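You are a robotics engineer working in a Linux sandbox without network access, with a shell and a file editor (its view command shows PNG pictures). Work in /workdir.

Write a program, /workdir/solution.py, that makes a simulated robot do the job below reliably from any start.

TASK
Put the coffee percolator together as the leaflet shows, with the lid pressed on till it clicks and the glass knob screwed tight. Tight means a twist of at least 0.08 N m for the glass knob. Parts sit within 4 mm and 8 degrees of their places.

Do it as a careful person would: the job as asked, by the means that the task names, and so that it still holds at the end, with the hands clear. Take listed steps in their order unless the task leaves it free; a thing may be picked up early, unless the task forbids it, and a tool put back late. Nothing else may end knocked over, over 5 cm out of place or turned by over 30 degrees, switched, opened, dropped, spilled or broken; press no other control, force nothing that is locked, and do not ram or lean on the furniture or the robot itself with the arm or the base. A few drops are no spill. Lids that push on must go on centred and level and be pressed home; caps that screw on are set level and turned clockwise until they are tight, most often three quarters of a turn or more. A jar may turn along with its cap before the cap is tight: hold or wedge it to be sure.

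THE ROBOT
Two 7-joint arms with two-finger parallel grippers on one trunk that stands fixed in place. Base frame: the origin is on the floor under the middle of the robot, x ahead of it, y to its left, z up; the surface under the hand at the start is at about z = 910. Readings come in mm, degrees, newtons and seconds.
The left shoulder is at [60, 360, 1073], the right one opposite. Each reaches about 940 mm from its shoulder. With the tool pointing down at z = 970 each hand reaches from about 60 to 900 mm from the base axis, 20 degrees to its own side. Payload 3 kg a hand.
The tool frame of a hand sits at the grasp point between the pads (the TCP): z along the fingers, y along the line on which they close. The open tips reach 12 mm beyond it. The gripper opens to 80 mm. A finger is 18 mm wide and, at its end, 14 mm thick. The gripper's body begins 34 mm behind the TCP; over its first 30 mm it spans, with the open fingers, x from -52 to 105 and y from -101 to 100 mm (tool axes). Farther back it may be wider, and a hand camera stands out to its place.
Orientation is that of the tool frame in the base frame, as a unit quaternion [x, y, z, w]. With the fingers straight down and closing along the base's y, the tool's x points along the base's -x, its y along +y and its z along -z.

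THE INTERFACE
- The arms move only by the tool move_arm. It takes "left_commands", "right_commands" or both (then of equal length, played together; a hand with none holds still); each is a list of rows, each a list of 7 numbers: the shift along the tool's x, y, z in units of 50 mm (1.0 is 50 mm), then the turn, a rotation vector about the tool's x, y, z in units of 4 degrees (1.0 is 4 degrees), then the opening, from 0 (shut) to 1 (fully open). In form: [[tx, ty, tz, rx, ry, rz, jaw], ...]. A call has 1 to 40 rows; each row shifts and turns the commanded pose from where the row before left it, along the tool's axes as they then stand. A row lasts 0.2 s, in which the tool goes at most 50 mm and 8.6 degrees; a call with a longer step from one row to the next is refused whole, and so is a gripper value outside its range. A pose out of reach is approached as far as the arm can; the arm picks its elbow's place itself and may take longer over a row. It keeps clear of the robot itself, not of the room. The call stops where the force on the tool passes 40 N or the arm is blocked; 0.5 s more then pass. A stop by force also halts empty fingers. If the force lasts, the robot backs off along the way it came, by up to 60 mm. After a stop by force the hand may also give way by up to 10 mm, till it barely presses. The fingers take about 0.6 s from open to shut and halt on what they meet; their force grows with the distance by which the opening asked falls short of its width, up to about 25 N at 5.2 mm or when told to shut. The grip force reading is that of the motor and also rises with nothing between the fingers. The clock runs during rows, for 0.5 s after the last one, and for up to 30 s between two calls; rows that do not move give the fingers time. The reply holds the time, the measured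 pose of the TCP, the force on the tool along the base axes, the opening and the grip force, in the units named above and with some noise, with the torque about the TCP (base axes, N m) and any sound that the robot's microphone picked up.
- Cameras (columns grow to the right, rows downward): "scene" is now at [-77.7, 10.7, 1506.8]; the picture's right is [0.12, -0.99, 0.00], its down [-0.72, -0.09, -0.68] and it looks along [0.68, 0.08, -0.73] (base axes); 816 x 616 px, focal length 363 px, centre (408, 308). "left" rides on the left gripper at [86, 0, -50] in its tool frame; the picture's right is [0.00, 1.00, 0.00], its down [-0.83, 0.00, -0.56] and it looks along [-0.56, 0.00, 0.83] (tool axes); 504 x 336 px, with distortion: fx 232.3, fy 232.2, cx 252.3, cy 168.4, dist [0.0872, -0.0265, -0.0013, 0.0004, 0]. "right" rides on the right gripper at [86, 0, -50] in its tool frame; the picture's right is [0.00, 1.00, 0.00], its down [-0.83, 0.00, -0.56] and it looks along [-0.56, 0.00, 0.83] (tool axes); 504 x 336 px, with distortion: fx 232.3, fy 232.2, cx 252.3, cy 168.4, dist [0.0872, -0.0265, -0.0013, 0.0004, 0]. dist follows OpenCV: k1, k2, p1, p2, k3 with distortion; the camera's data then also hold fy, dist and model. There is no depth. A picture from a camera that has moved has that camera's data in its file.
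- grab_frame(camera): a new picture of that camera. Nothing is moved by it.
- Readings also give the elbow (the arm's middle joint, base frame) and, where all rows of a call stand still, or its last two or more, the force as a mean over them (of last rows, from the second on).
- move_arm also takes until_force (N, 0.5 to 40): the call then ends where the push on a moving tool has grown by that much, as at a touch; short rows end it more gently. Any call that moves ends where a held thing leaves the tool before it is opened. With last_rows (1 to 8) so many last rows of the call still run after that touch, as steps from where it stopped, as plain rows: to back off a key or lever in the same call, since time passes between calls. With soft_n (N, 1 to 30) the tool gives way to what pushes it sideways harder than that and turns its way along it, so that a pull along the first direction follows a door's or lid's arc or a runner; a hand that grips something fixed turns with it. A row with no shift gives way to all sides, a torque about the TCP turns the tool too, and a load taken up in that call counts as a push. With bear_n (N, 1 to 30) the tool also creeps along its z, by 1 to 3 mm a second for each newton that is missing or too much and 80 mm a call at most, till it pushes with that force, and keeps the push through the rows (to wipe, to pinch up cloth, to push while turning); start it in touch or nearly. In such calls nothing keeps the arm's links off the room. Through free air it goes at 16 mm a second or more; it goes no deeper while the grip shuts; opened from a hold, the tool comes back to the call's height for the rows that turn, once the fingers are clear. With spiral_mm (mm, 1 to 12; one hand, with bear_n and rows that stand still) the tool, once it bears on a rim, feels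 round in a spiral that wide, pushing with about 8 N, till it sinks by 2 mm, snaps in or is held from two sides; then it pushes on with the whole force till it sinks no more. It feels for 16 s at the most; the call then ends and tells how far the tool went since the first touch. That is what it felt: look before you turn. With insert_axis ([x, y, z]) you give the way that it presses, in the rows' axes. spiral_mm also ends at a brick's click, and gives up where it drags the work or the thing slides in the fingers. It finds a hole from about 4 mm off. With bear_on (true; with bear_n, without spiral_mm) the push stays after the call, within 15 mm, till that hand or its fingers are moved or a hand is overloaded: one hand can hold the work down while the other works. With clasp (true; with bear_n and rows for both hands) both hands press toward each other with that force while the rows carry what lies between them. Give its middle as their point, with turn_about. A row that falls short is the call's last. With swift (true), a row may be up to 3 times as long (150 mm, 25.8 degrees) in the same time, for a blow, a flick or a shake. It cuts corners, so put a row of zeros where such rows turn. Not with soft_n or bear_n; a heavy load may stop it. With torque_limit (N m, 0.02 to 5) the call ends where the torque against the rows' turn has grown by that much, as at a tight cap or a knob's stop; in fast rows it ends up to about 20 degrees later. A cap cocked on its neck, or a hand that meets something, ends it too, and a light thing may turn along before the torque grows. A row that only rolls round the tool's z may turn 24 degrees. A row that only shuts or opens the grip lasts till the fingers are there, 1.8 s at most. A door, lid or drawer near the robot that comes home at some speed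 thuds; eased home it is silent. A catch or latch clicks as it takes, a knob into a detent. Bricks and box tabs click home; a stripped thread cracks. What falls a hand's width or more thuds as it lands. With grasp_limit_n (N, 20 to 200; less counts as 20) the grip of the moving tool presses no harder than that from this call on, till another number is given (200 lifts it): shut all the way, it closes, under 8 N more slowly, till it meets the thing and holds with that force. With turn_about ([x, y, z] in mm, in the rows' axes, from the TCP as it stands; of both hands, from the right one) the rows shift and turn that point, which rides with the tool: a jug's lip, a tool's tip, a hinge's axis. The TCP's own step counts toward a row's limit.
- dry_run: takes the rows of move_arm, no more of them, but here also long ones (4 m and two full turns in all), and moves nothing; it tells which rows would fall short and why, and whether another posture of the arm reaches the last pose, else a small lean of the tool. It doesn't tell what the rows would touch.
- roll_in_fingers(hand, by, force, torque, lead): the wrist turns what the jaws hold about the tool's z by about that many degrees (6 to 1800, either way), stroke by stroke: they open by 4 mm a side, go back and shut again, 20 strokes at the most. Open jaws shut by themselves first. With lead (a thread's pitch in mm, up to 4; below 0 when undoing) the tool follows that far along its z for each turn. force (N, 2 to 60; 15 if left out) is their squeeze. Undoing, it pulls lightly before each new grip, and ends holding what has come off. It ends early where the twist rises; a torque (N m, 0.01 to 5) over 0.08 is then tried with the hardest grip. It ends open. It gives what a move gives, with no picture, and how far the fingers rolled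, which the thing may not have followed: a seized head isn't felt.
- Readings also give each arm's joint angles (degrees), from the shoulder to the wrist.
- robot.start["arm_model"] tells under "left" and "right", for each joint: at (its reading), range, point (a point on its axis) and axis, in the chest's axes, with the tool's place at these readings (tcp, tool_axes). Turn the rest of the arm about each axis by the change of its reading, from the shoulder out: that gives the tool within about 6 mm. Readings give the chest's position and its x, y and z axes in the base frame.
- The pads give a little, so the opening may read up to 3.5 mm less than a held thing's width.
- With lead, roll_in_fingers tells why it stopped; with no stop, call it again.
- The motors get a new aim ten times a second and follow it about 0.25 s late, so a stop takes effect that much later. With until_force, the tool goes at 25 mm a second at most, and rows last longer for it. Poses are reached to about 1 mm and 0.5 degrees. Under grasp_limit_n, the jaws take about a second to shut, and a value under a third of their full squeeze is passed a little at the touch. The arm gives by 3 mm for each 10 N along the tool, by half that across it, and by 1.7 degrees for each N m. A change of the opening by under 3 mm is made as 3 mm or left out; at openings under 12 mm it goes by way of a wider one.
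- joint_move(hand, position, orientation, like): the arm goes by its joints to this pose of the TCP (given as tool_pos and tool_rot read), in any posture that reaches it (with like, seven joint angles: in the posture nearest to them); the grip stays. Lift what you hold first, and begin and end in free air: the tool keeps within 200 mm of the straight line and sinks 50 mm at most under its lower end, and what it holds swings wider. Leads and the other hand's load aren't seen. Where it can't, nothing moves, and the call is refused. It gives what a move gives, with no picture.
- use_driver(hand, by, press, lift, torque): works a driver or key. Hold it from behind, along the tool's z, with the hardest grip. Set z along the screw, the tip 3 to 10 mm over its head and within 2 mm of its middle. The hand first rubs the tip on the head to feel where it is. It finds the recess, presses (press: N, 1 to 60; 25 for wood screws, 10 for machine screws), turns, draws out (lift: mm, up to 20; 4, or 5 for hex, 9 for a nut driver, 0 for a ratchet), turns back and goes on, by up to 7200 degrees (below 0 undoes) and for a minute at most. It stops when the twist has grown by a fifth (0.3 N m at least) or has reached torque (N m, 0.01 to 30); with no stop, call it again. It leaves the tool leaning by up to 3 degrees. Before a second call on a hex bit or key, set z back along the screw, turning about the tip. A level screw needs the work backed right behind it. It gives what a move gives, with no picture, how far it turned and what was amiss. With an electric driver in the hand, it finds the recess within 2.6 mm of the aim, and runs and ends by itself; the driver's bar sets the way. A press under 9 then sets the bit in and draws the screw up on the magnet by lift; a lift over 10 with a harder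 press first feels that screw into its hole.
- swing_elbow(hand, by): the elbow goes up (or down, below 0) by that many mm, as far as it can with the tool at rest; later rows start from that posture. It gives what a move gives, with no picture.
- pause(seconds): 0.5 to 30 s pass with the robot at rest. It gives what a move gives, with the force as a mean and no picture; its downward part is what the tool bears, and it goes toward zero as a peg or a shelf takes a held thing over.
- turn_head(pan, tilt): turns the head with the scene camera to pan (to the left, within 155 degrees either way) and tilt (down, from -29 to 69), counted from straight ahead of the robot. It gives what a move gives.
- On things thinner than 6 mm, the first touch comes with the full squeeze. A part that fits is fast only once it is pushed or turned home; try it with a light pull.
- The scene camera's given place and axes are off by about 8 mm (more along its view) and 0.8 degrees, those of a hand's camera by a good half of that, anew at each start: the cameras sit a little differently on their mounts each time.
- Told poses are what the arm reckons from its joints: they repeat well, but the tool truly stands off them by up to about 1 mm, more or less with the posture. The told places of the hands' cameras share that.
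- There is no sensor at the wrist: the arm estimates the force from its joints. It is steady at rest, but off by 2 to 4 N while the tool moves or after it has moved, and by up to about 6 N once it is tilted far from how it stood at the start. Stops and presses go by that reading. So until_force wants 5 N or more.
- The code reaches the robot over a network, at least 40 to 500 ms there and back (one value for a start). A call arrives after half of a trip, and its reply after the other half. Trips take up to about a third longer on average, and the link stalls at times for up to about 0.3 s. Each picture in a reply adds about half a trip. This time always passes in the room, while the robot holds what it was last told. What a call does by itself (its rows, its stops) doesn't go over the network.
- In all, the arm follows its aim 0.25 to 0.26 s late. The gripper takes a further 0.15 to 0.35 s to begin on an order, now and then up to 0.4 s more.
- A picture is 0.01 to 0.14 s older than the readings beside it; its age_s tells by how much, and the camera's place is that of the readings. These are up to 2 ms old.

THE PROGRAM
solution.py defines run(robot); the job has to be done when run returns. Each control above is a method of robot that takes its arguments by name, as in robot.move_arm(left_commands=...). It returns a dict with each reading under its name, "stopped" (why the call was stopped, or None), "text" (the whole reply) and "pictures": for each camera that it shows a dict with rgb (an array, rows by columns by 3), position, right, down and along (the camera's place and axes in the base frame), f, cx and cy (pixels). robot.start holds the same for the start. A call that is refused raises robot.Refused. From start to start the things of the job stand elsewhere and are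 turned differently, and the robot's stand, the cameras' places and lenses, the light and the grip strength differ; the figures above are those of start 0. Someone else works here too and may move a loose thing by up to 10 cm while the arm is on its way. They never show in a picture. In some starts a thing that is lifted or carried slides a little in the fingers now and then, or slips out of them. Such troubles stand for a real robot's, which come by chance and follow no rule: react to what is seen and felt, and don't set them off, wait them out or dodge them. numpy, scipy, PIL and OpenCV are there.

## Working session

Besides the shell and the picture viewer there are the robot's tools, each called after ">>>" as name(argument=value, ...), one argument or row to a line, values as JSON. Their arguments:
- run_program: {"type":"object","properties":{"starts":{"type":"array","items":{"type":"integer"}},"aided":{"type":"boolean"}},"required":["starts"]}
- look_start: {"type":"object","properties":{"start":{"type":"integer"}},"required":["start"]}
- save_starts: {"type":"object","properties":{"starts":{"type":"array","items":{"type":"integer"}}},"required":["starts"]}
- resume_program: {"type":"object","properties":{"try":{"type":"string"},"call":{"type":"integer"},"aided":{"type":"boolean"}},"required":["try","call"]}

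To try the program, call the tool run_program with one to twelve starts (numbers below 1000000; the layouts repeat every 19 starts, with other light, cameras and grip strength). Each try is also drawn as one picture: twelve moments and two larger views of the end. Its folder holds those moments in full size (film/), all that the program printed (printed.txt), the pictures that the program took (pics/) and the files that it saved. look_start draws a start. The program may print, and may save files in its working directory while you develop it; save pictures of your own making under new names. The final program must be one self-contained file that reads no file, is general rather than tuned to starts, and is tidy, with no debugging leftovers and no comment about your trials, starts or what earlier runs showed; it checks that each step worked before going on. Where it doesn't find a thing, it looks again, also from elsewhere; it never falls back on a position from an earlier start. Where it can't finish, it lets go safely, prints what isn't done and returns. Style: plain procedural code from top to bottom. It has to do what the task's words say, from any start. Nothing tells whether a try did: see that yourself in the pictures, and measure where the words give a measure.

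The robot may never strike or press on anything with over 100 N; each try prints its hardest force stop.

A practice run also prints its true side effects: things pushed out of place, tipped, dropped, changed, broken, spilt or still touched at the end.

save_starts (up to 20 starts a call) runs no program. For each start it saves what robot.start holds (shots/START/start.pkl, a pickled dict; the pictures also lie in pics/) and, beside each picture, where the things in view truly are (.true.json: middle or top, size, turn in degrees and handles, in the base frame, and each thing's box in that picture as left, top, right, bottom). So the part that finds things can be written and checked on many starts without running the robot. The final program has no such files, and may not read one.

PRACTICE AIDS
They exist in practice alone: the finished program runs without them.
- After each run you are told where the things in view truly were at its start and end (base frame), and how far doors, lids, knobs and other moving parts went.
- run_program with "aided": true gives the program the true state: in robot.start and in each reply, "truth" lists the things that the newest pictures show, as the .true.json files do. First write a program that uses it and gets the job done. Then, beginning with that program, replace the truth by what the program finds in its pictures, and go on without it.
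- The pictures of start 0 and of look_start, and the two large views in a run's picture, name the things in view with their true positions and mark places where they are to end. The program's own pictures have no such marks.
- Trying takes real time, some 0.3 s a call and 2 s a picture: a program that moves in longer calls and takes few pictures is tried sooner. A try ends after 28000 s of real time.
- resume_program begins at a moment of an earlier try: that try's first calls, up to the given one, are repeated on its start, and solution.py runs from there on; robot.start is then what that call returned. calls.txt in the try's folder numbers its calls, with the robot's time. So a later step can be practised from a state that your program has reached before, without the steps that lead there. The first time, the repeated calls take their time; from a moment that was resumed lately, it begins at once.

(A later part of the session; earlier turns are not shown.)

>>> run_program(
  starts=[113,114,117,119,121,124],
  aided=true,
)

```text
start 113: the program ran to its end; ended at 417 s after 159 calls; force stops 0; side effects: perc basket on the floor; picture: runs/039_start113/film.png
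truly, at the start (base frame, mm): percolator pot middle [620.0, 110.0, 977.0], turned -102.0 degrees; pump stem middle [483.0, 127.0, 976.0], turned -62.0 degrees; basket spring middle [510.0, 244.0, 918.0], turned -151.0 degrees; coffee basket middle [634.0, 310.0, 933.0], turned -149.0 degrees; spreader plate middle [515.0, -68.0, 918.0], turned -91.0 degrees; percolator lid middle [511.0, -183.0, 925.0], turned -167.0 degrees; glass knob middle [630.0, -326.0, 925.0], turned -73.0 degrees; wednesday lid of the morning pill organizer middle [745.0, 220.0, 936.0], turned to -0.0 degrees (shut 0.0, open 110.0); thursday lid of the morning pill organizer middle [745.0, 184.0, 936.0], turned to -0.0 degrees (shut 0.0, open 110.0); tuesday lid of the morning pill organizer middle [745.0, 256.0, 936.0], turned to -0.0 degrees (shut 0.0, open 110.0); friday lid of the morning pill organizer middle [745.0, 148.0, 936.0], turned to -0.0 degrees (shut 0.0, open 110.0); monday lid of the morning pill organizer middle [745.0, 292.0, 936.0], turned to -0.0 degrees (shut 0.0, open 110.0); saturday lid of the morning pill organizer middle [745.0, 112.0, 936.0], turned to -0.0 degrees (shut 0.0, open 110.0); morning pill organizer middle [750.0, 220.0, 922.0], turned -90.0 degrees; sunday lid of the morning pill organizer middle [745.0, 328.0, 936.0], turned to -0.0 degrees (shut 0.0, open 110.0); pink tablet middle [820.0, 150.0, 913.0], turned -50.0 degrees
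truly, at the end (base frame, mm): percolator pot middle [620.0, 98.0, 977.0], turned -108.0 degrees; pump stem middle [483.0, 127.0, 976.0], turned -62.0 degrees; basket spring middle [524.0, 241.0, 917.0], turned 133.0 degrees; coffee basket middle [415.0, 688.0, 23.0], turned 13.0 degrees; spreader plate middle [515.0, -68.0, 918.0], turned -91.0 degrees; percolator lid middle [511.0, -183.0, 925.0], turned -167.0 degrees; glass knob middle [658.0, -110.0, 925.0], turned 138.0 degrees; percolator leaflet middle [568.0, 632.0, 1043.0], turned -86.0 degrees; salad plate middle [545.0, -660.0, 921.0], turned -90.0 degrees
truly, parts that move: wednesday lid of the morning pill organizer turns from 0 (shut) to 110 (open) degrees: -0 at the start, -0 to -0 on the way, -0 at the end; thursday lid of the morning pill organizer turns from 0 (shut) to 110 (open) degrees: -0 at the start, -0 to -0 on the way, -0 at the end; tuesday lid of the morning pill organizer turns from 0 (shut) to 110 (open) degrees: -0 at the start, -0 to -0 on the way, -0 at the end; friday lid of the morning pill organizer turns from 0 (shut) to 110 (open) degrees: -0 at the start, -0 to -0 on the way, -0 at the end; monday lid of the morning pill organizer turns from 0 (shut) to 110 (open) degrees: -0 at the start, -0 to -0 on the way, -0 at the end; saturday lid of the morning pill organizer turns from 0 (shut) to 110 (open) degrees: -0 at the start, -0 to -0 on the way, -0 at the end; sunday lid of the morning pill organizer turns from 0 (shut) to 110 (open) degrees: -0 at the start, -0 to -0 on the way, -0 at the end; thermometer button slides from 0 (shut) to 4 (open) mm: -0 at the start, -0 to -0 on the way, -0 at the end
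basket rest [589.0, 369.0, 1021.0, 62, 125.0]
knob rest [658.0, -110.0, 925.0, 180, 138.0]
spring rest [524.0, 241.0, 917.0, 90, 133.0]

start 114: the program ran to its end; ended at 362 s after 150 calls; force stops 0; side effects: perc basket on the floor; picture: runs/039_start114/film.png
truly, at the start (base frame, mm): percolator pot middle [608.0, 112.0, 977.0], turned -87.0 degrees; pump stem middle [489.0, 153.0, 976.0], turned -97.0 degrees; basket spring middle [600.0, 417.0, 918.0], turned 87.0 degrees; coffee basket middle [558.0, 308.0, 933.0], turned 37.0 degrees; spreader plate middle [465.0, 24.0, 918.0], turned 37.0 degrees; percolator lid middle [631.0, -68.0, 925.0], turned -105.0 degrees; glass knob middle [526.0, -175.0, 925.0], turned -79.0 degrees; probe thermometer middle [740.0, -75.0, 920.0], turned -90.0 degrees; thermometer button middle [740.0, 14.0, 933.0], slid to -0.0 (shut 0.0, open 4.0); orange half middle [765.0, -250.0, 928.0], turned -90.0 degrees; saturday lid of the morning pill organizer middle [745.0, 162.0, 936.0], turned to -0.0 degrees (shut 0.0, open 110.0); orange half middle [780.0, -350.0, 928.0], turned -90.0 degrees; cream pitcher middle [906.0, -72.0, 960.0], turned -140.0 degrees
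truly, at the end (base frame, mm): percolator pot middle [608.0, 112.0, 977.0], turned -87.0 degrees; pump stem middle [489.0, 153.0, 976.0], turned -97.0 degrees; basket spring middle [558.0, 336.0, 917.0], turned 100.0 degrees; spreader plate middle [465.0, 24.0, 918.0], turned 37.0 degrees; percolator lid middle [631.0, -68.0, 925.0], turned -105.0 degrees; glass knob middle [596.0, -385.0, 925.0], turned 32.0 degrees; percolator leaflet middle [580.0, 684.0, 1043.0], turned -87.0 degrees; salad plate middle [545.0, -610.0, 921.0], turned -90.0 degrees
truly, parts that move: thermometer button slides from 0 (shut) to 4 (open) mm: -0 at the start, -0 to -0 on the way, -0 at the end; saturday lid of the morning pill organizer turns from 0 (shut) to 110 (open) degrees: -0 at the start, -0 to -0 on the way, -0 at the end; friday lid of the morning pill organizer turns from 0 (shut) to 110 (open) degrees: -0 at the start, -0 to -0 on the way, -0 at the end; thursday lid of the morning pill organizer turns from 0 (shut) to 110 (open) degrees: -0 at the start, -0 to -0 on the way, -0 at the end; wednesday lid of the morning pill organizer turns from 0 (shut) to 110 (open) degrees: -0 at the start, -0 to -0 on the way, -0 at the end; tuesday lid of the morning pill organizer turns from 0 (shut) to 110 (open) degrees: -0 at the start, -0 to -0 on the way, -0 at the end; monday lid of the morning pill organizer turns from 0 (shut) to 110 (open) degrees: -0 at the start, -0 to -0 on the way, -0 at the end; sunday lid of the morning pill organizer turns from 0 (shut) to 110 (open) degrees: -0 at the start, -0 to -0 on the way, -0 at the end
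basket rest [544.0, -1303.0, 23.0, 0, 170.0]
knob rest [596.0, -385.0, 925.0, 180, 32.0]
spring rest [558.0, 336.0, 917.0, 90, 100.0]

start 117: the program ran to its end; ended at 343 s after 139 calls; force stops 0; side effects: perc basket on the floor; picture: runs/039_start117/film.png
truly, at the start (base frame, mm): percolator pot middle [634.0, -3.0, 977.0], turned -102.0 degrees; pump stem middle [544.0, 162.0, 976.0], turned -34.0 degrees; basket spring middle [498.0, 75.0, 918.0], turned 40.0 degrees; coffee basket middle [566.0, 296.0, 933.0], turned 14.0 degrees; spreader plate middle [489.0, -53.0, 918.0], turned -11.0 degrees; percolator lid middle [615.0, -227.0, 925.0], turned 91.0 degrees; glass knob middle [486.0, -338.0, 925.0], turned -23.0 degrees; orange half middle [765.0, -350.0, 928.0], turned -90.0 degrees; probe thermometer middle [740.0, -175.0, 920.0], turned -90.0 degrees; orange half middle [780.0, -450.0, 928.0], turned -90.0 degrees; friday lid of the morning pill organizer middle [745.0, 98.0, 936.0], turned to -0.0 degrees (shut 0.0, open 110.0); thursday lid of the morning pill organizer middle [745.0, 134.0, 936.0], turned to -0.0 degrees (shut 0.0, open 110.0)
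truly, at the end (base frame, mm): percolator pot middle [634.0, -3.0, 977.0], turned -102.0 degrees; pump stem middle [531.0, 140.0, 976.0], turned -12.0 degrees; basket spring middle [475.0, 34.0, 917.0], turned -74.0 degrees; coffee basket middle [447.0, -4.0, 23.0], turned 78.0 degrees; spreader plate middle [489.0, -53.0, 918.0], turned -11.0 degrees; percolator lid middle [615.0, -227.0, 925.0], turned 91.0 degrees; glass knob middle [566.0, -338.0, 925.0], turned -49.0 degrees; percolator leaflet middle [582.0, 591.0, 1043.0], turned -95.0 degrees
truly, parts that move: friday lid of the morning pill organizer turns from 0 (shut) to 110 (open) degrees: -0 at the start, -0 to -0 on the way, -0 at the end; thursday lid of the morning pill organizer turns from 0 (shut) to 110 (open) degrees: -0 at the start, -0 to -0 on the way, -0 at the end; wednesday lid of the morning pill organizer turns from 0 (shut) to 110 (open) degrees: -0 at the start, -0 to -0 on the way, -0 at the end; tuesday lid of the morning pill organizer turns from 0 (shut) to 110 (open) degrees: -0 at the start, -0 to -0 on the way, -0 at the end; monday lid of the morning pill organizer turns from 0 (shut) to 110 (open) degrees: -0 at the start, -0 to -0 on the way, -0 at the end; saturday lid of the morning pill organizer turns from 0 (shut) to 110 (open) degrees: -0 at the start, -0 to -0 on the way, -0 at the end; sunday lid of the morning pill organizer turns from 0 (shut) to 110 (open) degrees: -0 at the start, -0 to -0 on the way, -0 at the end; mixer head turns from 0 (shut) to 50 (open) degrees: -0 at the start, -0 to -0 on the way, -0 at the end
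basket rest [632.0, 152.0, 1020.0, 72, -25.0]
knob rest [566.0, -338.0, 925.0, 180, -49.0]
spring rest [475.0, 34.0, 917.0, 90, -74.0]

start 119: the program ran to its end; ended at 394 s after 156 calls; force stops 1, the hardest at 42 N; side effects: perc basket is still touched; picture: runs/039_start119/film.png
truly, at the start (base frame, mm): percolator pot middle [615.0, 116.0, 977.0], turned -90.0 degrees; pump stem middle [496.0, 243.0, 976.0], turned 87.0 degrees; basket spring middle [614.0, -44.0, 918.0], turned -161.0 degrees; coffee basket middle [668.0, 319.0, 933.0], turned 8.0 degrees; spreader plate middle [502.0, -37.0, 918.0], turned 84.0 degrees; percolator lid middle [610.0, -171.0, 925.0], turned -112.0 degrees; glass knob middle [499.0, 131.0, 925.0], turned 29.0 degrees; tuesday lid of the morning pill organizer middle [745.0, 306.0, 936.0], turned to -0.0 degrees (shut 0.0, open 110.0); monday lid of the morning pill organizer middle [745.0, 342.0, 936.0], turned to -0.0 degrees (shut 0.0, open 110.0); wednesday lid of the morning pill organizer middle [745.0, 270.0, 936.0], turned to -0.0 degrees (shut 0.0, open 110.0); sunday lid of the morning pill organizer middle [745.0, 378.0, 936.0], turned to -0.0 degrees (shut 0.0, open 110.0); thursday lid of the morning pill organizer middle [745.0, 234.0, 936.0], turned to -0.0 degrees (shut 0.0, open 110.0); friday lid of the morning pill organizer middle [745.0, 198.0, 936.0], turned to -0.0 degrees (shut 0.0, open 110.0); morning pill organizer middle [750.0, 270.0, 922.0], turned -90.0 degrees; saturday lid of the morning pill organizer middle [745.0, 162.0, 936.0], turned to -0.0 degrees (shut 0.0, open 110.0); orange half middle [765.0, -250.0, 928.0], turned -90.0 degrees
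truly, at the end (base frame, mm): percolator pot middle [615.0, 116.0, 977.0], turned -90.0 degrees; pump stem middle [496.0, 243.0, 976.0], turned 87.0 degrees; basket spring middle [546.0, -291.0, 917.0], turned 63.0 degrees; coffee basket middle [340.0, 470.0, 1234.0], turned -17.0 degrees; spreader plate middle [502.0, -37.0, 918.0], turned 84.0 degrees; percolator lid middle [610.0, -171.0, 925.0], turned -112.0 degrees; glass knob middle [514.0, -268.0, 925.0], turned 61.0 degrees; salad plate middle [545.0, -610.0, 921.0], turned -90.0 degrees
truly, parts that move: tuesday lid of the morning pill organizer turns from 0 (shut) to 110 (open) degrees: -0 at the start, -0 to -0 on the way, -0 at the end; monday lid of the morning pill organizer turns from 0 (shut) to 110 (open) degrees: -0 at the start, -0 to -0 on the way, -0 at the end; wednesday lid of the morning pill organizer turns from 0 (shut) to 110 (open) degrees: -0 at the start, -0 to -0 on the way, -0 at the end; sunday lid of the morning pill organizer turns from 0 (shut) to 110 (open) degrees: -0 at the start, -0 to -0 on the way, -0 at the end; thursday lid of the morning pill organizer turns from 0 (shut) to 110 (open) degrees: -0 at the start, -0 to -0 on the way, -0 at the end; friday lid of the morning pill organizer turns from 0 (shut) to 110 (open) degrees: -0 at the start, -0 to -0 on the way, -0 at the end; saturday lid of the morning pill organizer turns from 0 (shut) to 110 (open) degrees: -0 at the start, -0 to -0 on the way, -0 at the end; thermometer button slides from 0 (shut) to 4 (open) mm: -0 at the start, -0 to -0 on the way, -0 at the end
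basket rest [621.0, 415.0, 1021.0, 72, -34.0]
knob rest [499.0, 131.0, 925.0, 0, 29.0]
spring rest [546.0, -291.0, 917.0, 90, 63.0]

start 121: the program ran to its end; ended at 356 s after 149 calls; force stops 0; side effects: none; picture: runs/039_start121/film.png
truly, at the start (base frame, mm): percolator pot middle [633.0, 160.0, 977.0], turned 145.0 degrees; pump stem middle [711.0, 424.0, 976.0], turned -116.0 degrees; basket spring middle [667.0, 11.0, 918.0], turned 94.0 degrees; coffee basket middle [563.0, 464.0, 933.0], turned -84.0 degrees; spreader plate middle [565.0, -5.0, 918.0], turned -154.0 degrees; percolator lid middle [688.0, -161.0, 925.0], turned 114.0 degrees; glass knob middle [554.0, -175.0, 925.0], turned -110.0 degrees; friday lid of the morning pill organizer middle [795.0, 248.0, 936.0], turned to -0.0 degrees (shut 0.0, open 110.0); thursday lid of the morning pill organizer middle [795.0, 284.0, 936.0], turned to -0.0 degrees (shut 0.0, open 110.0); saturday lid of the morning pill organizer middle [795.0, 212.0, 936.0], turned to -0.0 degrees (shut 0.0, open 110.0); wednesday lid of the morning pill organizer middle [795.0, 320.0, 936.0], turned to -0.0 degrees (shut 0.0, open 110.0); tuesday lid of the morning pill organizer middle [795.0, 356.0, 936.0], turned to -0.0 degrees (shut 0.0, open 110.0); morning pill organizer middle [800.0, 320.0, 922.0], turned -90.0 degrees; monday lid of the morning pill organizer middle [795.0, 392.0, 936.0], turned to -0.0 degrees (shut 0.0, open 110.0); sunday lid of the morning pill organizer middle [795.0, 428.0, 936.0], turned to -0.0 degrees (shut 0.0, open 110.0); thermometer button middle [790.0, 64.0, 933.0], slid to -0.0 (shut 0.0, open 4.0)
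truly, at the end (base frame, mm): percolator pot middle [633.0, 160.0, 977.0], turned 145.0 degrees; pump stem middle [711.0, 424.0, 976.0], turned -116.0 degrees; basket spring middle [685.0, -310.0, 918.0], turned 65.0 degrees; coffee basket middle [549.0, 457.0, 933.0], turned -106.0 degrees; spreader plate middle [565.0, -5.0, 918.0], turned -154.0 degrees; percolator lid middle [688.0, -161.0, 925.0], turned 114.0 degrees; glass knob middle [583.0, -272.0, 925.0], turned 98.0 degrees; salad plate middle [595.0, -560.0, 921.0], turned -90.0 degrees
truly, parts that move: friday lid of the morning pill organizer turns from 0 (shut) to 110 (open) degrees: -0 at the start, -0 to -0 on the way, -0 at the end; thursday lid of the morning pill organizer turns from 0 (shut) to 110 (open) degrees: -0 at the start, -0 to -0 on the way, -0 at the end; saturday lid of the morning pill organizer turns from 0 (shut) to 110 (open) degrees: -0 at the start, -0 to -0 on the way, -0 at the end; wednesday lid of the morning pill organizer turns from 0 (shut) to 110 (open) degrees: -0 at the start, -0 to -0 on the way, -0 at the end; tuesday lid of the morning pill organizer turns from 0 (shut) to 110 (open) degrees: -0 at the start, -0 to -0 on the way, -0 at the end; monday lid of the morning pill organizer turns from 0 (shut) to 110 (open) degrees: -0 at the start, -0 to -0 on the way, -0 at the end; sunday lid of the morning pill organizer turns from 0 (shut) to 110 (open) degrees: -0 at the start, -0 to -0 on the way, -0 at the end; thermometer button slides from 0 (shut) to 4 (open) mm: -0 at the start, -0 to -0 on the way, -0 at the end
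basket rest [549.0, 457.0, 933.0, 0, -106.0]
knob rest [583.0, -272.0, 925.0, 180, 98.0]
spring rest [685.0, -310.0, 918.0, 0, 65.0]

start 124: the program ran to its end; ended at 378 s after 160 calls; force stops 0; side effects: none; picture: runs/039_start124/film.png
truly, at the start (base frame, mm): percolator pot middle [621.0, 132.0, 977.0], turned 177.0 degrees; pump stem middle [570.0, 409.0, 976.0], turned 12.0 degrees; basket spring middle [730.0, -49.0, 918.0], turned -74.0 degrees; coffee basket middle [640.0, 280.0, 933.0], turned 37.0 degrees; spreader plate middle [563.0, 13.0, 918.0], turned 89.0 degrees; percolator lid middle [601.0, -249.0, 925.0], turned -164.0 degrees; glass knob middle [640.0, 0.0, 925.0], turned 149.0 degrees; monday lid of the morning pill organizer middle [795.0, 292.0, 936.0], turned to -0.0 degrees (shut 0.0, open 110.0); sunday lid of the morning pill organizer middle [795.0, 328.0, 936.0], turned to -0.0 degrees (shut 0.0, open 110.0); tuesday lid of the morning pill organizer middle [795.0, 256.0, 936.0], turned to -0.0 degrees (shut 0.0, open 110.0); wednesday lid of the morning pill organizer middle [795.0, 220.0, 936.0], turned to -0.0 degrees (shut 0.0, open 110.0); thursday lid of the morning pill organizer middle [795.0, 184.0, 936.0], turned to -0.0 degrees (shut 0.0, open 110.0); morning pill organizer middle [800.0, 220.0, 922.0], turned -90.0 degrees; friday lid of the morning pill organizer middle [795.0, 148.0, 936.0], turned to -0.0 degrees (shut 0.0, open 110.0); orange half middle [815.0, -300.0, 928.0], turned -90.0 degrees
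truly, at the end (base frame, mm): 
truly, parts that move: monday lid of the morning pill organizer turns from 0 (shut) to 110 (open) degrees: -0 at the start, -0 to -0 on the way, -0 at the end; sunday lid of the morning pill organizer turns from 0 (shut) to 110 (open) degrees: -0 at the start, -0 to -0 on the way, -0 at the end; tuesday lid of the morning pill organizer turns from 0 (shut) to 110 (open) degrees: -0 at the start, -0 to -0 on the way, -0 at the end; wednesday lid of the morning pill organizer turns from 0 (shut) to 110 (open) degrees: -0 at the start, -0 to -0 on the way, -0 at the end; thursday lid of the morning pill organizer turns from 0 (shut) to 110 (open) degrees: -0 at the start, -0 to -0 on the way, -0 at the end; friday lid of the morning pill organizer turns from 0 (shut) to 110 (open) degrees: -0 at the start, -0 to -0 on the way, -0 at the end; saturday lid of the morning pill organizer turns from 0 (shut) to 110 (open) degrees: -0 at the start, -0 to -0 on the way, -0 at the end; thermometer button slides from 0 (shut) to 4 (open) mm: -0 at the start, -0 to -0 on the way, -0 at the end
basket rest [640.0, 280.0, 933.0, 0, 37.0]
knob rest [640.0, 0.0, 925.0, 0, 149.0]
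spring rest [730.0, -49.0, 918.0, 0, -74.0]
```

```bash
cd /workdir && ls && wc -l src/* && cat build_dev.sh build_final.sh build_exp.sh
```

```text
build_dev.sh
build_exp.sh
build_final.sh
dev
pics
runs
shots
solution.py
src
start0
tools
view
  132 src/10_motion.py
   36 src/15_parts.py
  139 src/20_camera.py
  163 src/25_find.py
  150 src/30_room.py
   71 src/35_fallen.py
  163 src/40_look.py
  307 src/50_job.py
  262 src/60_fit.py
 1423 total
cd /workdir; cat src/[0-9]*.py dev/devlib.py > solution.py; python -m pyflakes solution.py 2>/dev/null; python -c "import ast;ast.parse(open('solution.py').read())"
cd /workdir; cat src/[0-9]*.py | grep -v '#DEV$' > solution.py; python -m pyflakes solution.py 2>/dev/null; python -c "import ast;ast.parse(open('solution.py').read())"
cd /workdir; cat src/[0-9]*.py dev/devlib.py dev/$1 > solution.py
```

```bash
cd /workdir && cat src/10_motion* src/15_parts* src/20_camera*
```

```text
import re

import cv2
import numpy as np
from scipy.ndimage import map_coordinates
from scipy.optimize import differential_evolution, least_squares
from scipy.spatial.transform import Rotation

COUNTER = 910.0
SIDE = {'left': 1, 'right': -1}
SHOULDER = {hand: np.array([60.0, 360.0 * side, 1073.0]) for hand, side in SIDE.items()}
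CAMERA_IN_TOOL = np.array([86.0, 0.0, -50.0])
REACH = 697.0
UP = np.array([0.0, 0.0, 1.0])
ARM = {}


# ---------------------------------------------------------------- moving the arms

def tool_axes(yaw, tilt):
    """Fingers down, the camera looking toward yaw; tilt swings the fingers toward yaw."""
    return Rotation.from_euler('ZY', [yaw, -tilt], degrees=True).as_matrix() @ np.diag([-1.0, 1.0, -1.0])


def turn_between(first, second):
    return Rotation.from_matrix(first.T @ second).as_rotvec(degrees=True)


def heading(degrees):
    return np.array([np.cos(np.radians(degrees)), np.sin(np.radians(degrees)), 0.0])


def bearing(origin, point):
    return np.degrees(np.arctan2(point[1] - origin[1], point[0] - origin[0]))


def wrapped(degrees):
    return (degrees + 180) % 360 - 180


def listen(reply):
    """The lid snaps as it latches and pops as it comes loose."""
    for sound in re.findall(r'snap|pop', ' '.join(re.findall(r'heard:.*', reply['text']))):
        ROOM['latched'] = sound == 'snap'


def take_readings(hand, reply, trust=1.0):
    """Note the readings and draw the reckoned commanded pose toward the measured one."""
    arm = ARM[hand]
    arm['at'] = np.array(reply[hand + '_tool_pos'], float)
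    arm['axes'] = Rotation.from_quat(reply[hand + '_tool_rot']).as_matrix()
    arm['width'] = reply[hand + '_grip_width']
    arm['twist'] = reply[hand + '_wrist_torque'][2]
    arm['stopped'] = reply.get('stopped')
    listen(reply)
    slack = turn_between(arm['aim_axes'], arm['axes'])
    if np.linalg.norm(arm['at'] - arm['aim']) > 2.5 or np.linalg.norm(slack) > 2:
        trust = 1.0
    arm['aim'] = arm['aim'] + trust * (arm['at'] - arm['aim'])
    arm['aim_axes'] = arm['aim_axes'] @ Rotation.from_rotvec(trust * slack, degrees=True).as_matrix()
    middle = bearing(SHOULDER[hand], arm['at']) - 45 * SIDE[hand]
    arm['yaw'] = middle + wrapped(bearing((0, 0), arm['aim_axes'][:, 1]) - 90 - middle)
    arm['tilt'] = np.degrees(np.arcsin(-arm['aim_axes'][2, 0]))


def stretch(hand, poses):
    """How far the wrist's centre is from the shoulder at poses of (x, y, z, yaw, tilt)."""
    poses = np.asarray(poses, float)
    yaw, tilt = np.radians(poses[..., 3]), np.radians(poses[..., 4])
    along = np.stack([np.cos(yaw) * np.sin(tilt), np.sin(yaw) * np.sin(tilt), -np.cos(tilt)], -1)
    back = SHOULDER[hand] - (poses[..., :3] - 207 * along)
    axial = (back * along).sum(-1)
    return np.hypot(axial, np.sqrt((back * back).sum(-1) - axial ** 2) - 88)


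def within_reach(hand, poses):
    """The poses, drawn in toward the shoulder as far as the arm needs."""
    poses = np.array(poses, float)
    for _ in range(4):
        out = poses[..., :2] - SHOULDER[hand][:2]
        excess = np.maximum(stretch(hand, poses) - REACH - 5, 0)
        poses[..., :2] -= out * (excess / np.linalg.norm(out, axis=-1))[..., None]
    return poses


def pose_of(hand):
    return np.r_[ARM[hand]['aim'], ARM[hand]['yaw'], ARM[hand]['tilt']]


def raised(pose, by):
    return np.asarray(pose, float) + [0, 0, by, 0, 0]


def line_to(hand, start, goal, step):
    count = int(max(np.linalg.norm((goal - start)[:3]) / step, np.linalg.norm((goal - start)[3:]) / 6.5)) + 1
    return within_reach(hand, np.linspace(start, goal, count + 1)[1:])


def move(robot, hand, *goals, step=38.0, **options):
    """Go through the goal poses in straight lines; tells whether the hand got to the last."""
    arm = ARM[hand]
    corners = [pose_of(hand)] + [np.asarray(goal, float) for goal in goals]
    poses = np.concatenate([line_to(hand, a, b, step) for a, b in zip(corners, corners[1:])])
    for first in range(0, len(poses), 39):
        rows = []
        for pose in poses[first:first + 39]:
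            shift = (pose[:3] - arm['aim']) @ arm['aim_axes']
            shift /= max(1, np.linalg.norm(shift) / 49)
            turn = turn_between(arm['aim_axes'], tool_axes(*pose[3:]))
            turn /= max(1, np.linalg.norm(turn) / 8.5)
            rows.append([*(shift / 50), *(turn / 4), arm['jaw'] / 80])
            arm['aim'] = arm['aim'] + arm['aim_axes'] @ shift
            arm['aim_axes'] = arm['aim_axes'] @ Rotation.from_rotvec(turn, degrees=True).as_matrix()
        rows.append([0] * 6 + [arm['jaw'] / 80])
        reply = robot.move_arm(**{hand + '_commands': np.array(rows, float).tolist()}, **options)
        take_readings(hand, reply, 1.0 if reply['stopped'] else 0.25)
        if reply['stopped'] or np.linalg.norm(arm['at'] - pose[:3]) > 4:
            return False
    return True


def set_jaws(robot, hand, opening):
    ARM[hand]['jaw'] = opening
    reply = robot.move_arm(**{hand + '_commands': [[0.0] * 6 + [opening / 80]] * 3})
    take_readings(hand, reply, 0.0)
    return ARM[hand]['width']


def wake_arms(robot):
    for hand in SIDE:
        ARM[hand] = dict(aim=np.zeros(3), aim_axes=np.eye(3), jaw=80.0, holds=None, fix=np.zeros(6))
        take_readings(hand, robot.start)


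# ---------------------------------------------------------------- the percolator's parts (mm, heights from each foot)

# bulk: cylinders (radius, top) that hold the part; least: the lowest match at which a picture shows it;
# grip, opening, width: height of the grasp, the jaws' opening before it and in it;
# entry, let_go, seat: height of the foot where it meets the pot's parts, where it is let go and where it rests;
# view: height and angle from which the hand that holds it looks at the pot.
PARTS = {
    'pot': dict(bulk=[(54, 135)], least=0.14),
    'stem': dict(bulk=[(29, 10), (9, 132)], least=0.10, grip=120, opening=30, width=8.0,
                 entry=136, let_go=4, seat=4, view=(320, 11)),
    'spring': dict(bulk=[(8, 16)], least=0.15, grip=14, opening=30, width=14.0,
                   entry=136, let_go=107, seat=54, view=(225, 16)),
    'basket': dict(bulk=[(36, 45)], least=0.14, grip=41, opening=25, width=14.3,
                   entry=136, let_go=79, seat=70, view=(225, 13)),
    'plate': dict(bulk=[(36, 4), (9, 16)], least=0.12, grip=17, opening=36, width=17.0,
                  entry=136, let_go=115, seat=115, view=(225, 15)),
    'lid': dict(bulk=[(51, 10), (35, 15), (17, 31)], least=0.09, grip=33, opening=54, width=32.3,
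                entry=136, let_go=129, seat=129, view=(310, 12)),
    'knob': dict(bulk=[(17, 31)], least=0.10, grip=21, opening=54, width=32.8,
                 entry=161, let_go=157, seat=157, view=(240, 21)),
}
ORDER = ['stem', 'spring', 'basket', 'plate', 'lid', 'knob']
PLACE = {}
FALLEN = {}
PARTS_IN = []
NOT_THERE = []
MISSED_GRASPS = []
ROOM = {'latched': False}
CELL = 4.0
TALLEST = 270.0


class Unfinished(Exception):
    pass


# ---------------------------------------------------------------- the hand cameras

TCP_IN_CAMERA = np.array([0.0, 43.0, 89.7])
CIRCLE = np.array([heading(angle) for angle in np.arange(0, 360, 7.5)])
TONES = np.float32([[1 / 3, -1.6], [1 / 3, 0], [1 / 3, 1.6]])


def camera_pose(view, fix=None):
    """Place and axes of a picture's camera, corrected for how it sits on its mount."""
    fix = ARM[view['hand']]['fix'] if fix is None else fix
    axes = view['axes']
    return view['position'] + axes @ fix[:3], axes @ Rotation.from_rotvec(fix[3:6], degrees=True).as_matrix()


def project(view, points):
    place, axes = camera_pose(view)
    local = (np.asarray(points) - place) @ axes
    x, y = (local[..., k] / np.maximum(local[..., 2], 1e-3) for k in (0, 1))
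    k1, k2, p1, p2, k3 = view['dist']
    r2 = np.minimum(x * x + y * y, 2.0)
    gain = 1 + r2 * (k1 + r2 * (k2 + r2 * k3))
    u = view['f'] * (x * gain + 2 * p1 * x * y + p2 * (r2 + 2 * x * x)) + view['cx']
    v = view['fy'] * (y * gain + p1 * (r2 + 2 * y * y) + 2 * p2 * x * y) + view['cy']
    return np.clip(np.stack([u, v], -1), -2000, 2000).astype(np.float32)


def sight_lines(view, pixels):
    lens = np.array([[view['f'], 0, view['cx']], [0, view['fy'], view['cy']], [0, 0, 1]])
    flat = cv2.undistortPointsIter(np.reshape(pixels, (-1, 1, 2)).astype(float), lens, np.array(view['dist'], float),
                                   None, None, (3, 30, 1e-9))[:, 0]
    return np.c_[flat, np.ones(len(flat))]


def sample(image, pixels):
    return cv2.remap(image, pixels, None, cv2.INTER_LINEAR)


def level_grid(box, z, cell):
    """Points of a level plane; box is (x from, x to, y from, y to)."""
    xs, ys = np.arange(box[0], box[1], cell), np.arange(box[2], box[3], cell)
    return np.stack(np.broadcast_arrays(xs[:, None], ys[None], z), -1)


def hull_mask(view, points, mask):
    """Blank what a body with these points covers, as far as it lies in front of the camera."""
    points = points[(points - view['position']) @ view['axes'][:, 2] > 15]
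    if len(points):
        cv2.fillConvexPoly(mask, cv2.convexHull(project(view, points[None])[0].astype(np.int32)), 0)


def prepare(picture, hand):
    arm = ARM[hand]
    left, _, right = np.linalg.svd(np.array([picture['right'], picture['down'], picture['along']], float).T)
    view = dict(picture, hand=hand, axes=left @ right, position=arm['at'] - left @ right @ TCP_IN_CAMERA,
                cx=picture['cx'] - 0.4, cy=picture['cy'] - 0.4)
    view['log'] = np.log(picture['rgb'].astype(np.float32) + 12)
    tones = cv2.GaussianBlur(view['log'] @ TONES, (0, 0), 0.7)
    view['slopes'] = np.dstack(np.gradient(tones, axis=(1, 0)))
    tint = cv2.GaussianBlur(view['log'][..., 1:] - view['log'][..., :1], (0, 0), 1.2)
    tint -= np.median(tint, (0, 1))
    vivid = (np.abs(tint[..., 0]) > 0.38) | (tint[..., 1] < -0.6)
    view['dull'] = 1 - cv2.dilate(cv2.morphologyEx(np.float32(vivid), cv2.MORPH_OPEN, np.ones((3, 3))), np.ones((7, 7)))
    view['clear'] = np.zeros(picture['rgb'].shape[:2], np.float32)
    view['clear'][3:-3, 3:-3] = 1
    for side in (1, -1):
        for outline in (((-1, 14), (16, 14), (-1, -14), (22, -14)), ((-1, -10), (20, 0), (10, -45), (42, -45))):
            corners = [(x, side * (arm['width'] / 2 + y), z) for x in (-11, 11) for y, z in outline]
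            hull_mask(view, arm['at'] + np.array(corners) @ arm['axes'].T, view['clear'])
    for radius, top in PARTS[arm['holds']]['bulk'] if arm['holds'] in ORDER else ():
        foot = arm['at'] + arm['axes'] @ arm['part']
        hull_mask(view, foot + (radius + 2) * CIRCLE + np.array([-4, top])[:, None, None] * UP, view['clear'])
    return view


def counter_texture(view, grid, cell):
    """The picture laid on a level grid with its shading taken out, and where it is usable."""
    pixels = project(view, grid)
    grey = cv2.remap(view['log'].mean(2), pixels, None, cv2.INTER_CUBIC, borderMode=cv2.BORDER_REPLICATE)
    away = grid - camera_pose(view)[0]
    usable = (sample(view['clear'], pixels) > 0.99) & (np.hypot(away[..., 0], away[..., 1]) < -1.2 * away[..., 2])
    return cv2.GaussianBlur(grey, (0, 0), 0.7) - cv2.GaussianBlur(grey, (0, 0), 4 / cell), usable


def match_patches(views, box, z, cell, reach):
    """Pairs of sight lines that meet on the same patch of the counter's pattern."""
    half = 12
    grid = level_grid(box, z, cell)
    layers = [counter_texture(view, grid, cell) for view in views]
    whole = [cv2.erode(usable.astype(np.uint8), np.ones((2 * half + 1,) * 2)) > 0 for _, usable in layers]
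    edge = half + reach
    pairs = []
    for a in range(len(views)):
        for b in range(a):
            found = []
            for i, j in np.argwhere((whole[a] & whole[b])[edge:-edge:16, edge:-edge:16]) * 16 + edge:
                fit = cv2.matchTemplate(layers[b][0][i - edge:i + edge + 1, j - edge:j + edge + 1],
                                        layers[a][0][i - half:i + half + 1, j - half:j + half + 1],
                                        cv2.TM_CCOEFF_NORMED)
                k, m = np.unravel_index(fit.argmax(), fit.shape)
                if fit[k, m] < 0.6 or not 0 < k < 2 * reach or not 0 < m < 2 * reach:
                    continue
                after, before = fit[[k + 1, k], [m, m + 1]], fit[[k - 1, k], [m, m - 1]]
                bend = 2 * fit[k, m] - after - before
                if bend.min() > 0.04:
                    shift = np.array([k, m]) - reach + 0.5 * (after - before) / bend
                    found.append([grid[i, j], grid[i, j] + np.r_[shift * cell, 0]])
            if len(found) > 3:
                found = np.array(found)
                pairs.append([(views[n], sight_lines(views[n], project(views[n], found[:, k])))
                              for k, n in enumerate((a, b))])
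    return pairs


def on_level(view, lines, z, fix=None):
    place, axes = camera_pose(view, fix)
    lines = lines @ axes.T
    return place + lines * ((z - place[2]) / lines[:, 2])[:, None]


def calibrate(views, box, z=COUNTER):
    """Find how both cameras sit on their mounts and the counter's height; returns height and misfit."""
    for cell, reach, scales in ((2.0, 18, (5, 1.5, 0.5)), (1.5, 4, (0.4,)), (1.2, 3, (0.3,))):
        pairs = []
        for hand in SIDE:
            pairs += match_patches([view for view in views if view['hand'] == hand], box, z, cell, reach)

        def gaps(values):
            fix = dict(zip(SIDE, (values[:6], values[6:12])))
            ends = [[on_level(view, lines, values[12], fix[view['hand']]) for view, lines in pair] for pair in pairs]
            return np.concatenate([(a - b)[:, :2].ravel() for a, b in ends]
                                  + [values[:12] / np.tile([20, 20, 20, 2, 2, 2], 2), (values[12:] - COUNTER) / 10])

        values = np.r_[ARM['left']['fix'], ARM['right']['fix'], z]
        for scale in scales:
            values = least_squares(gaps, values, loss='cauchy', f_scale=scale).x
        ARM['left']['fix'], ARM['right']['fix'], z = values[:6], values[6:12], values[12]
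    return z, np.median(np.abs(gaps(values))), len(gaps(values))
```

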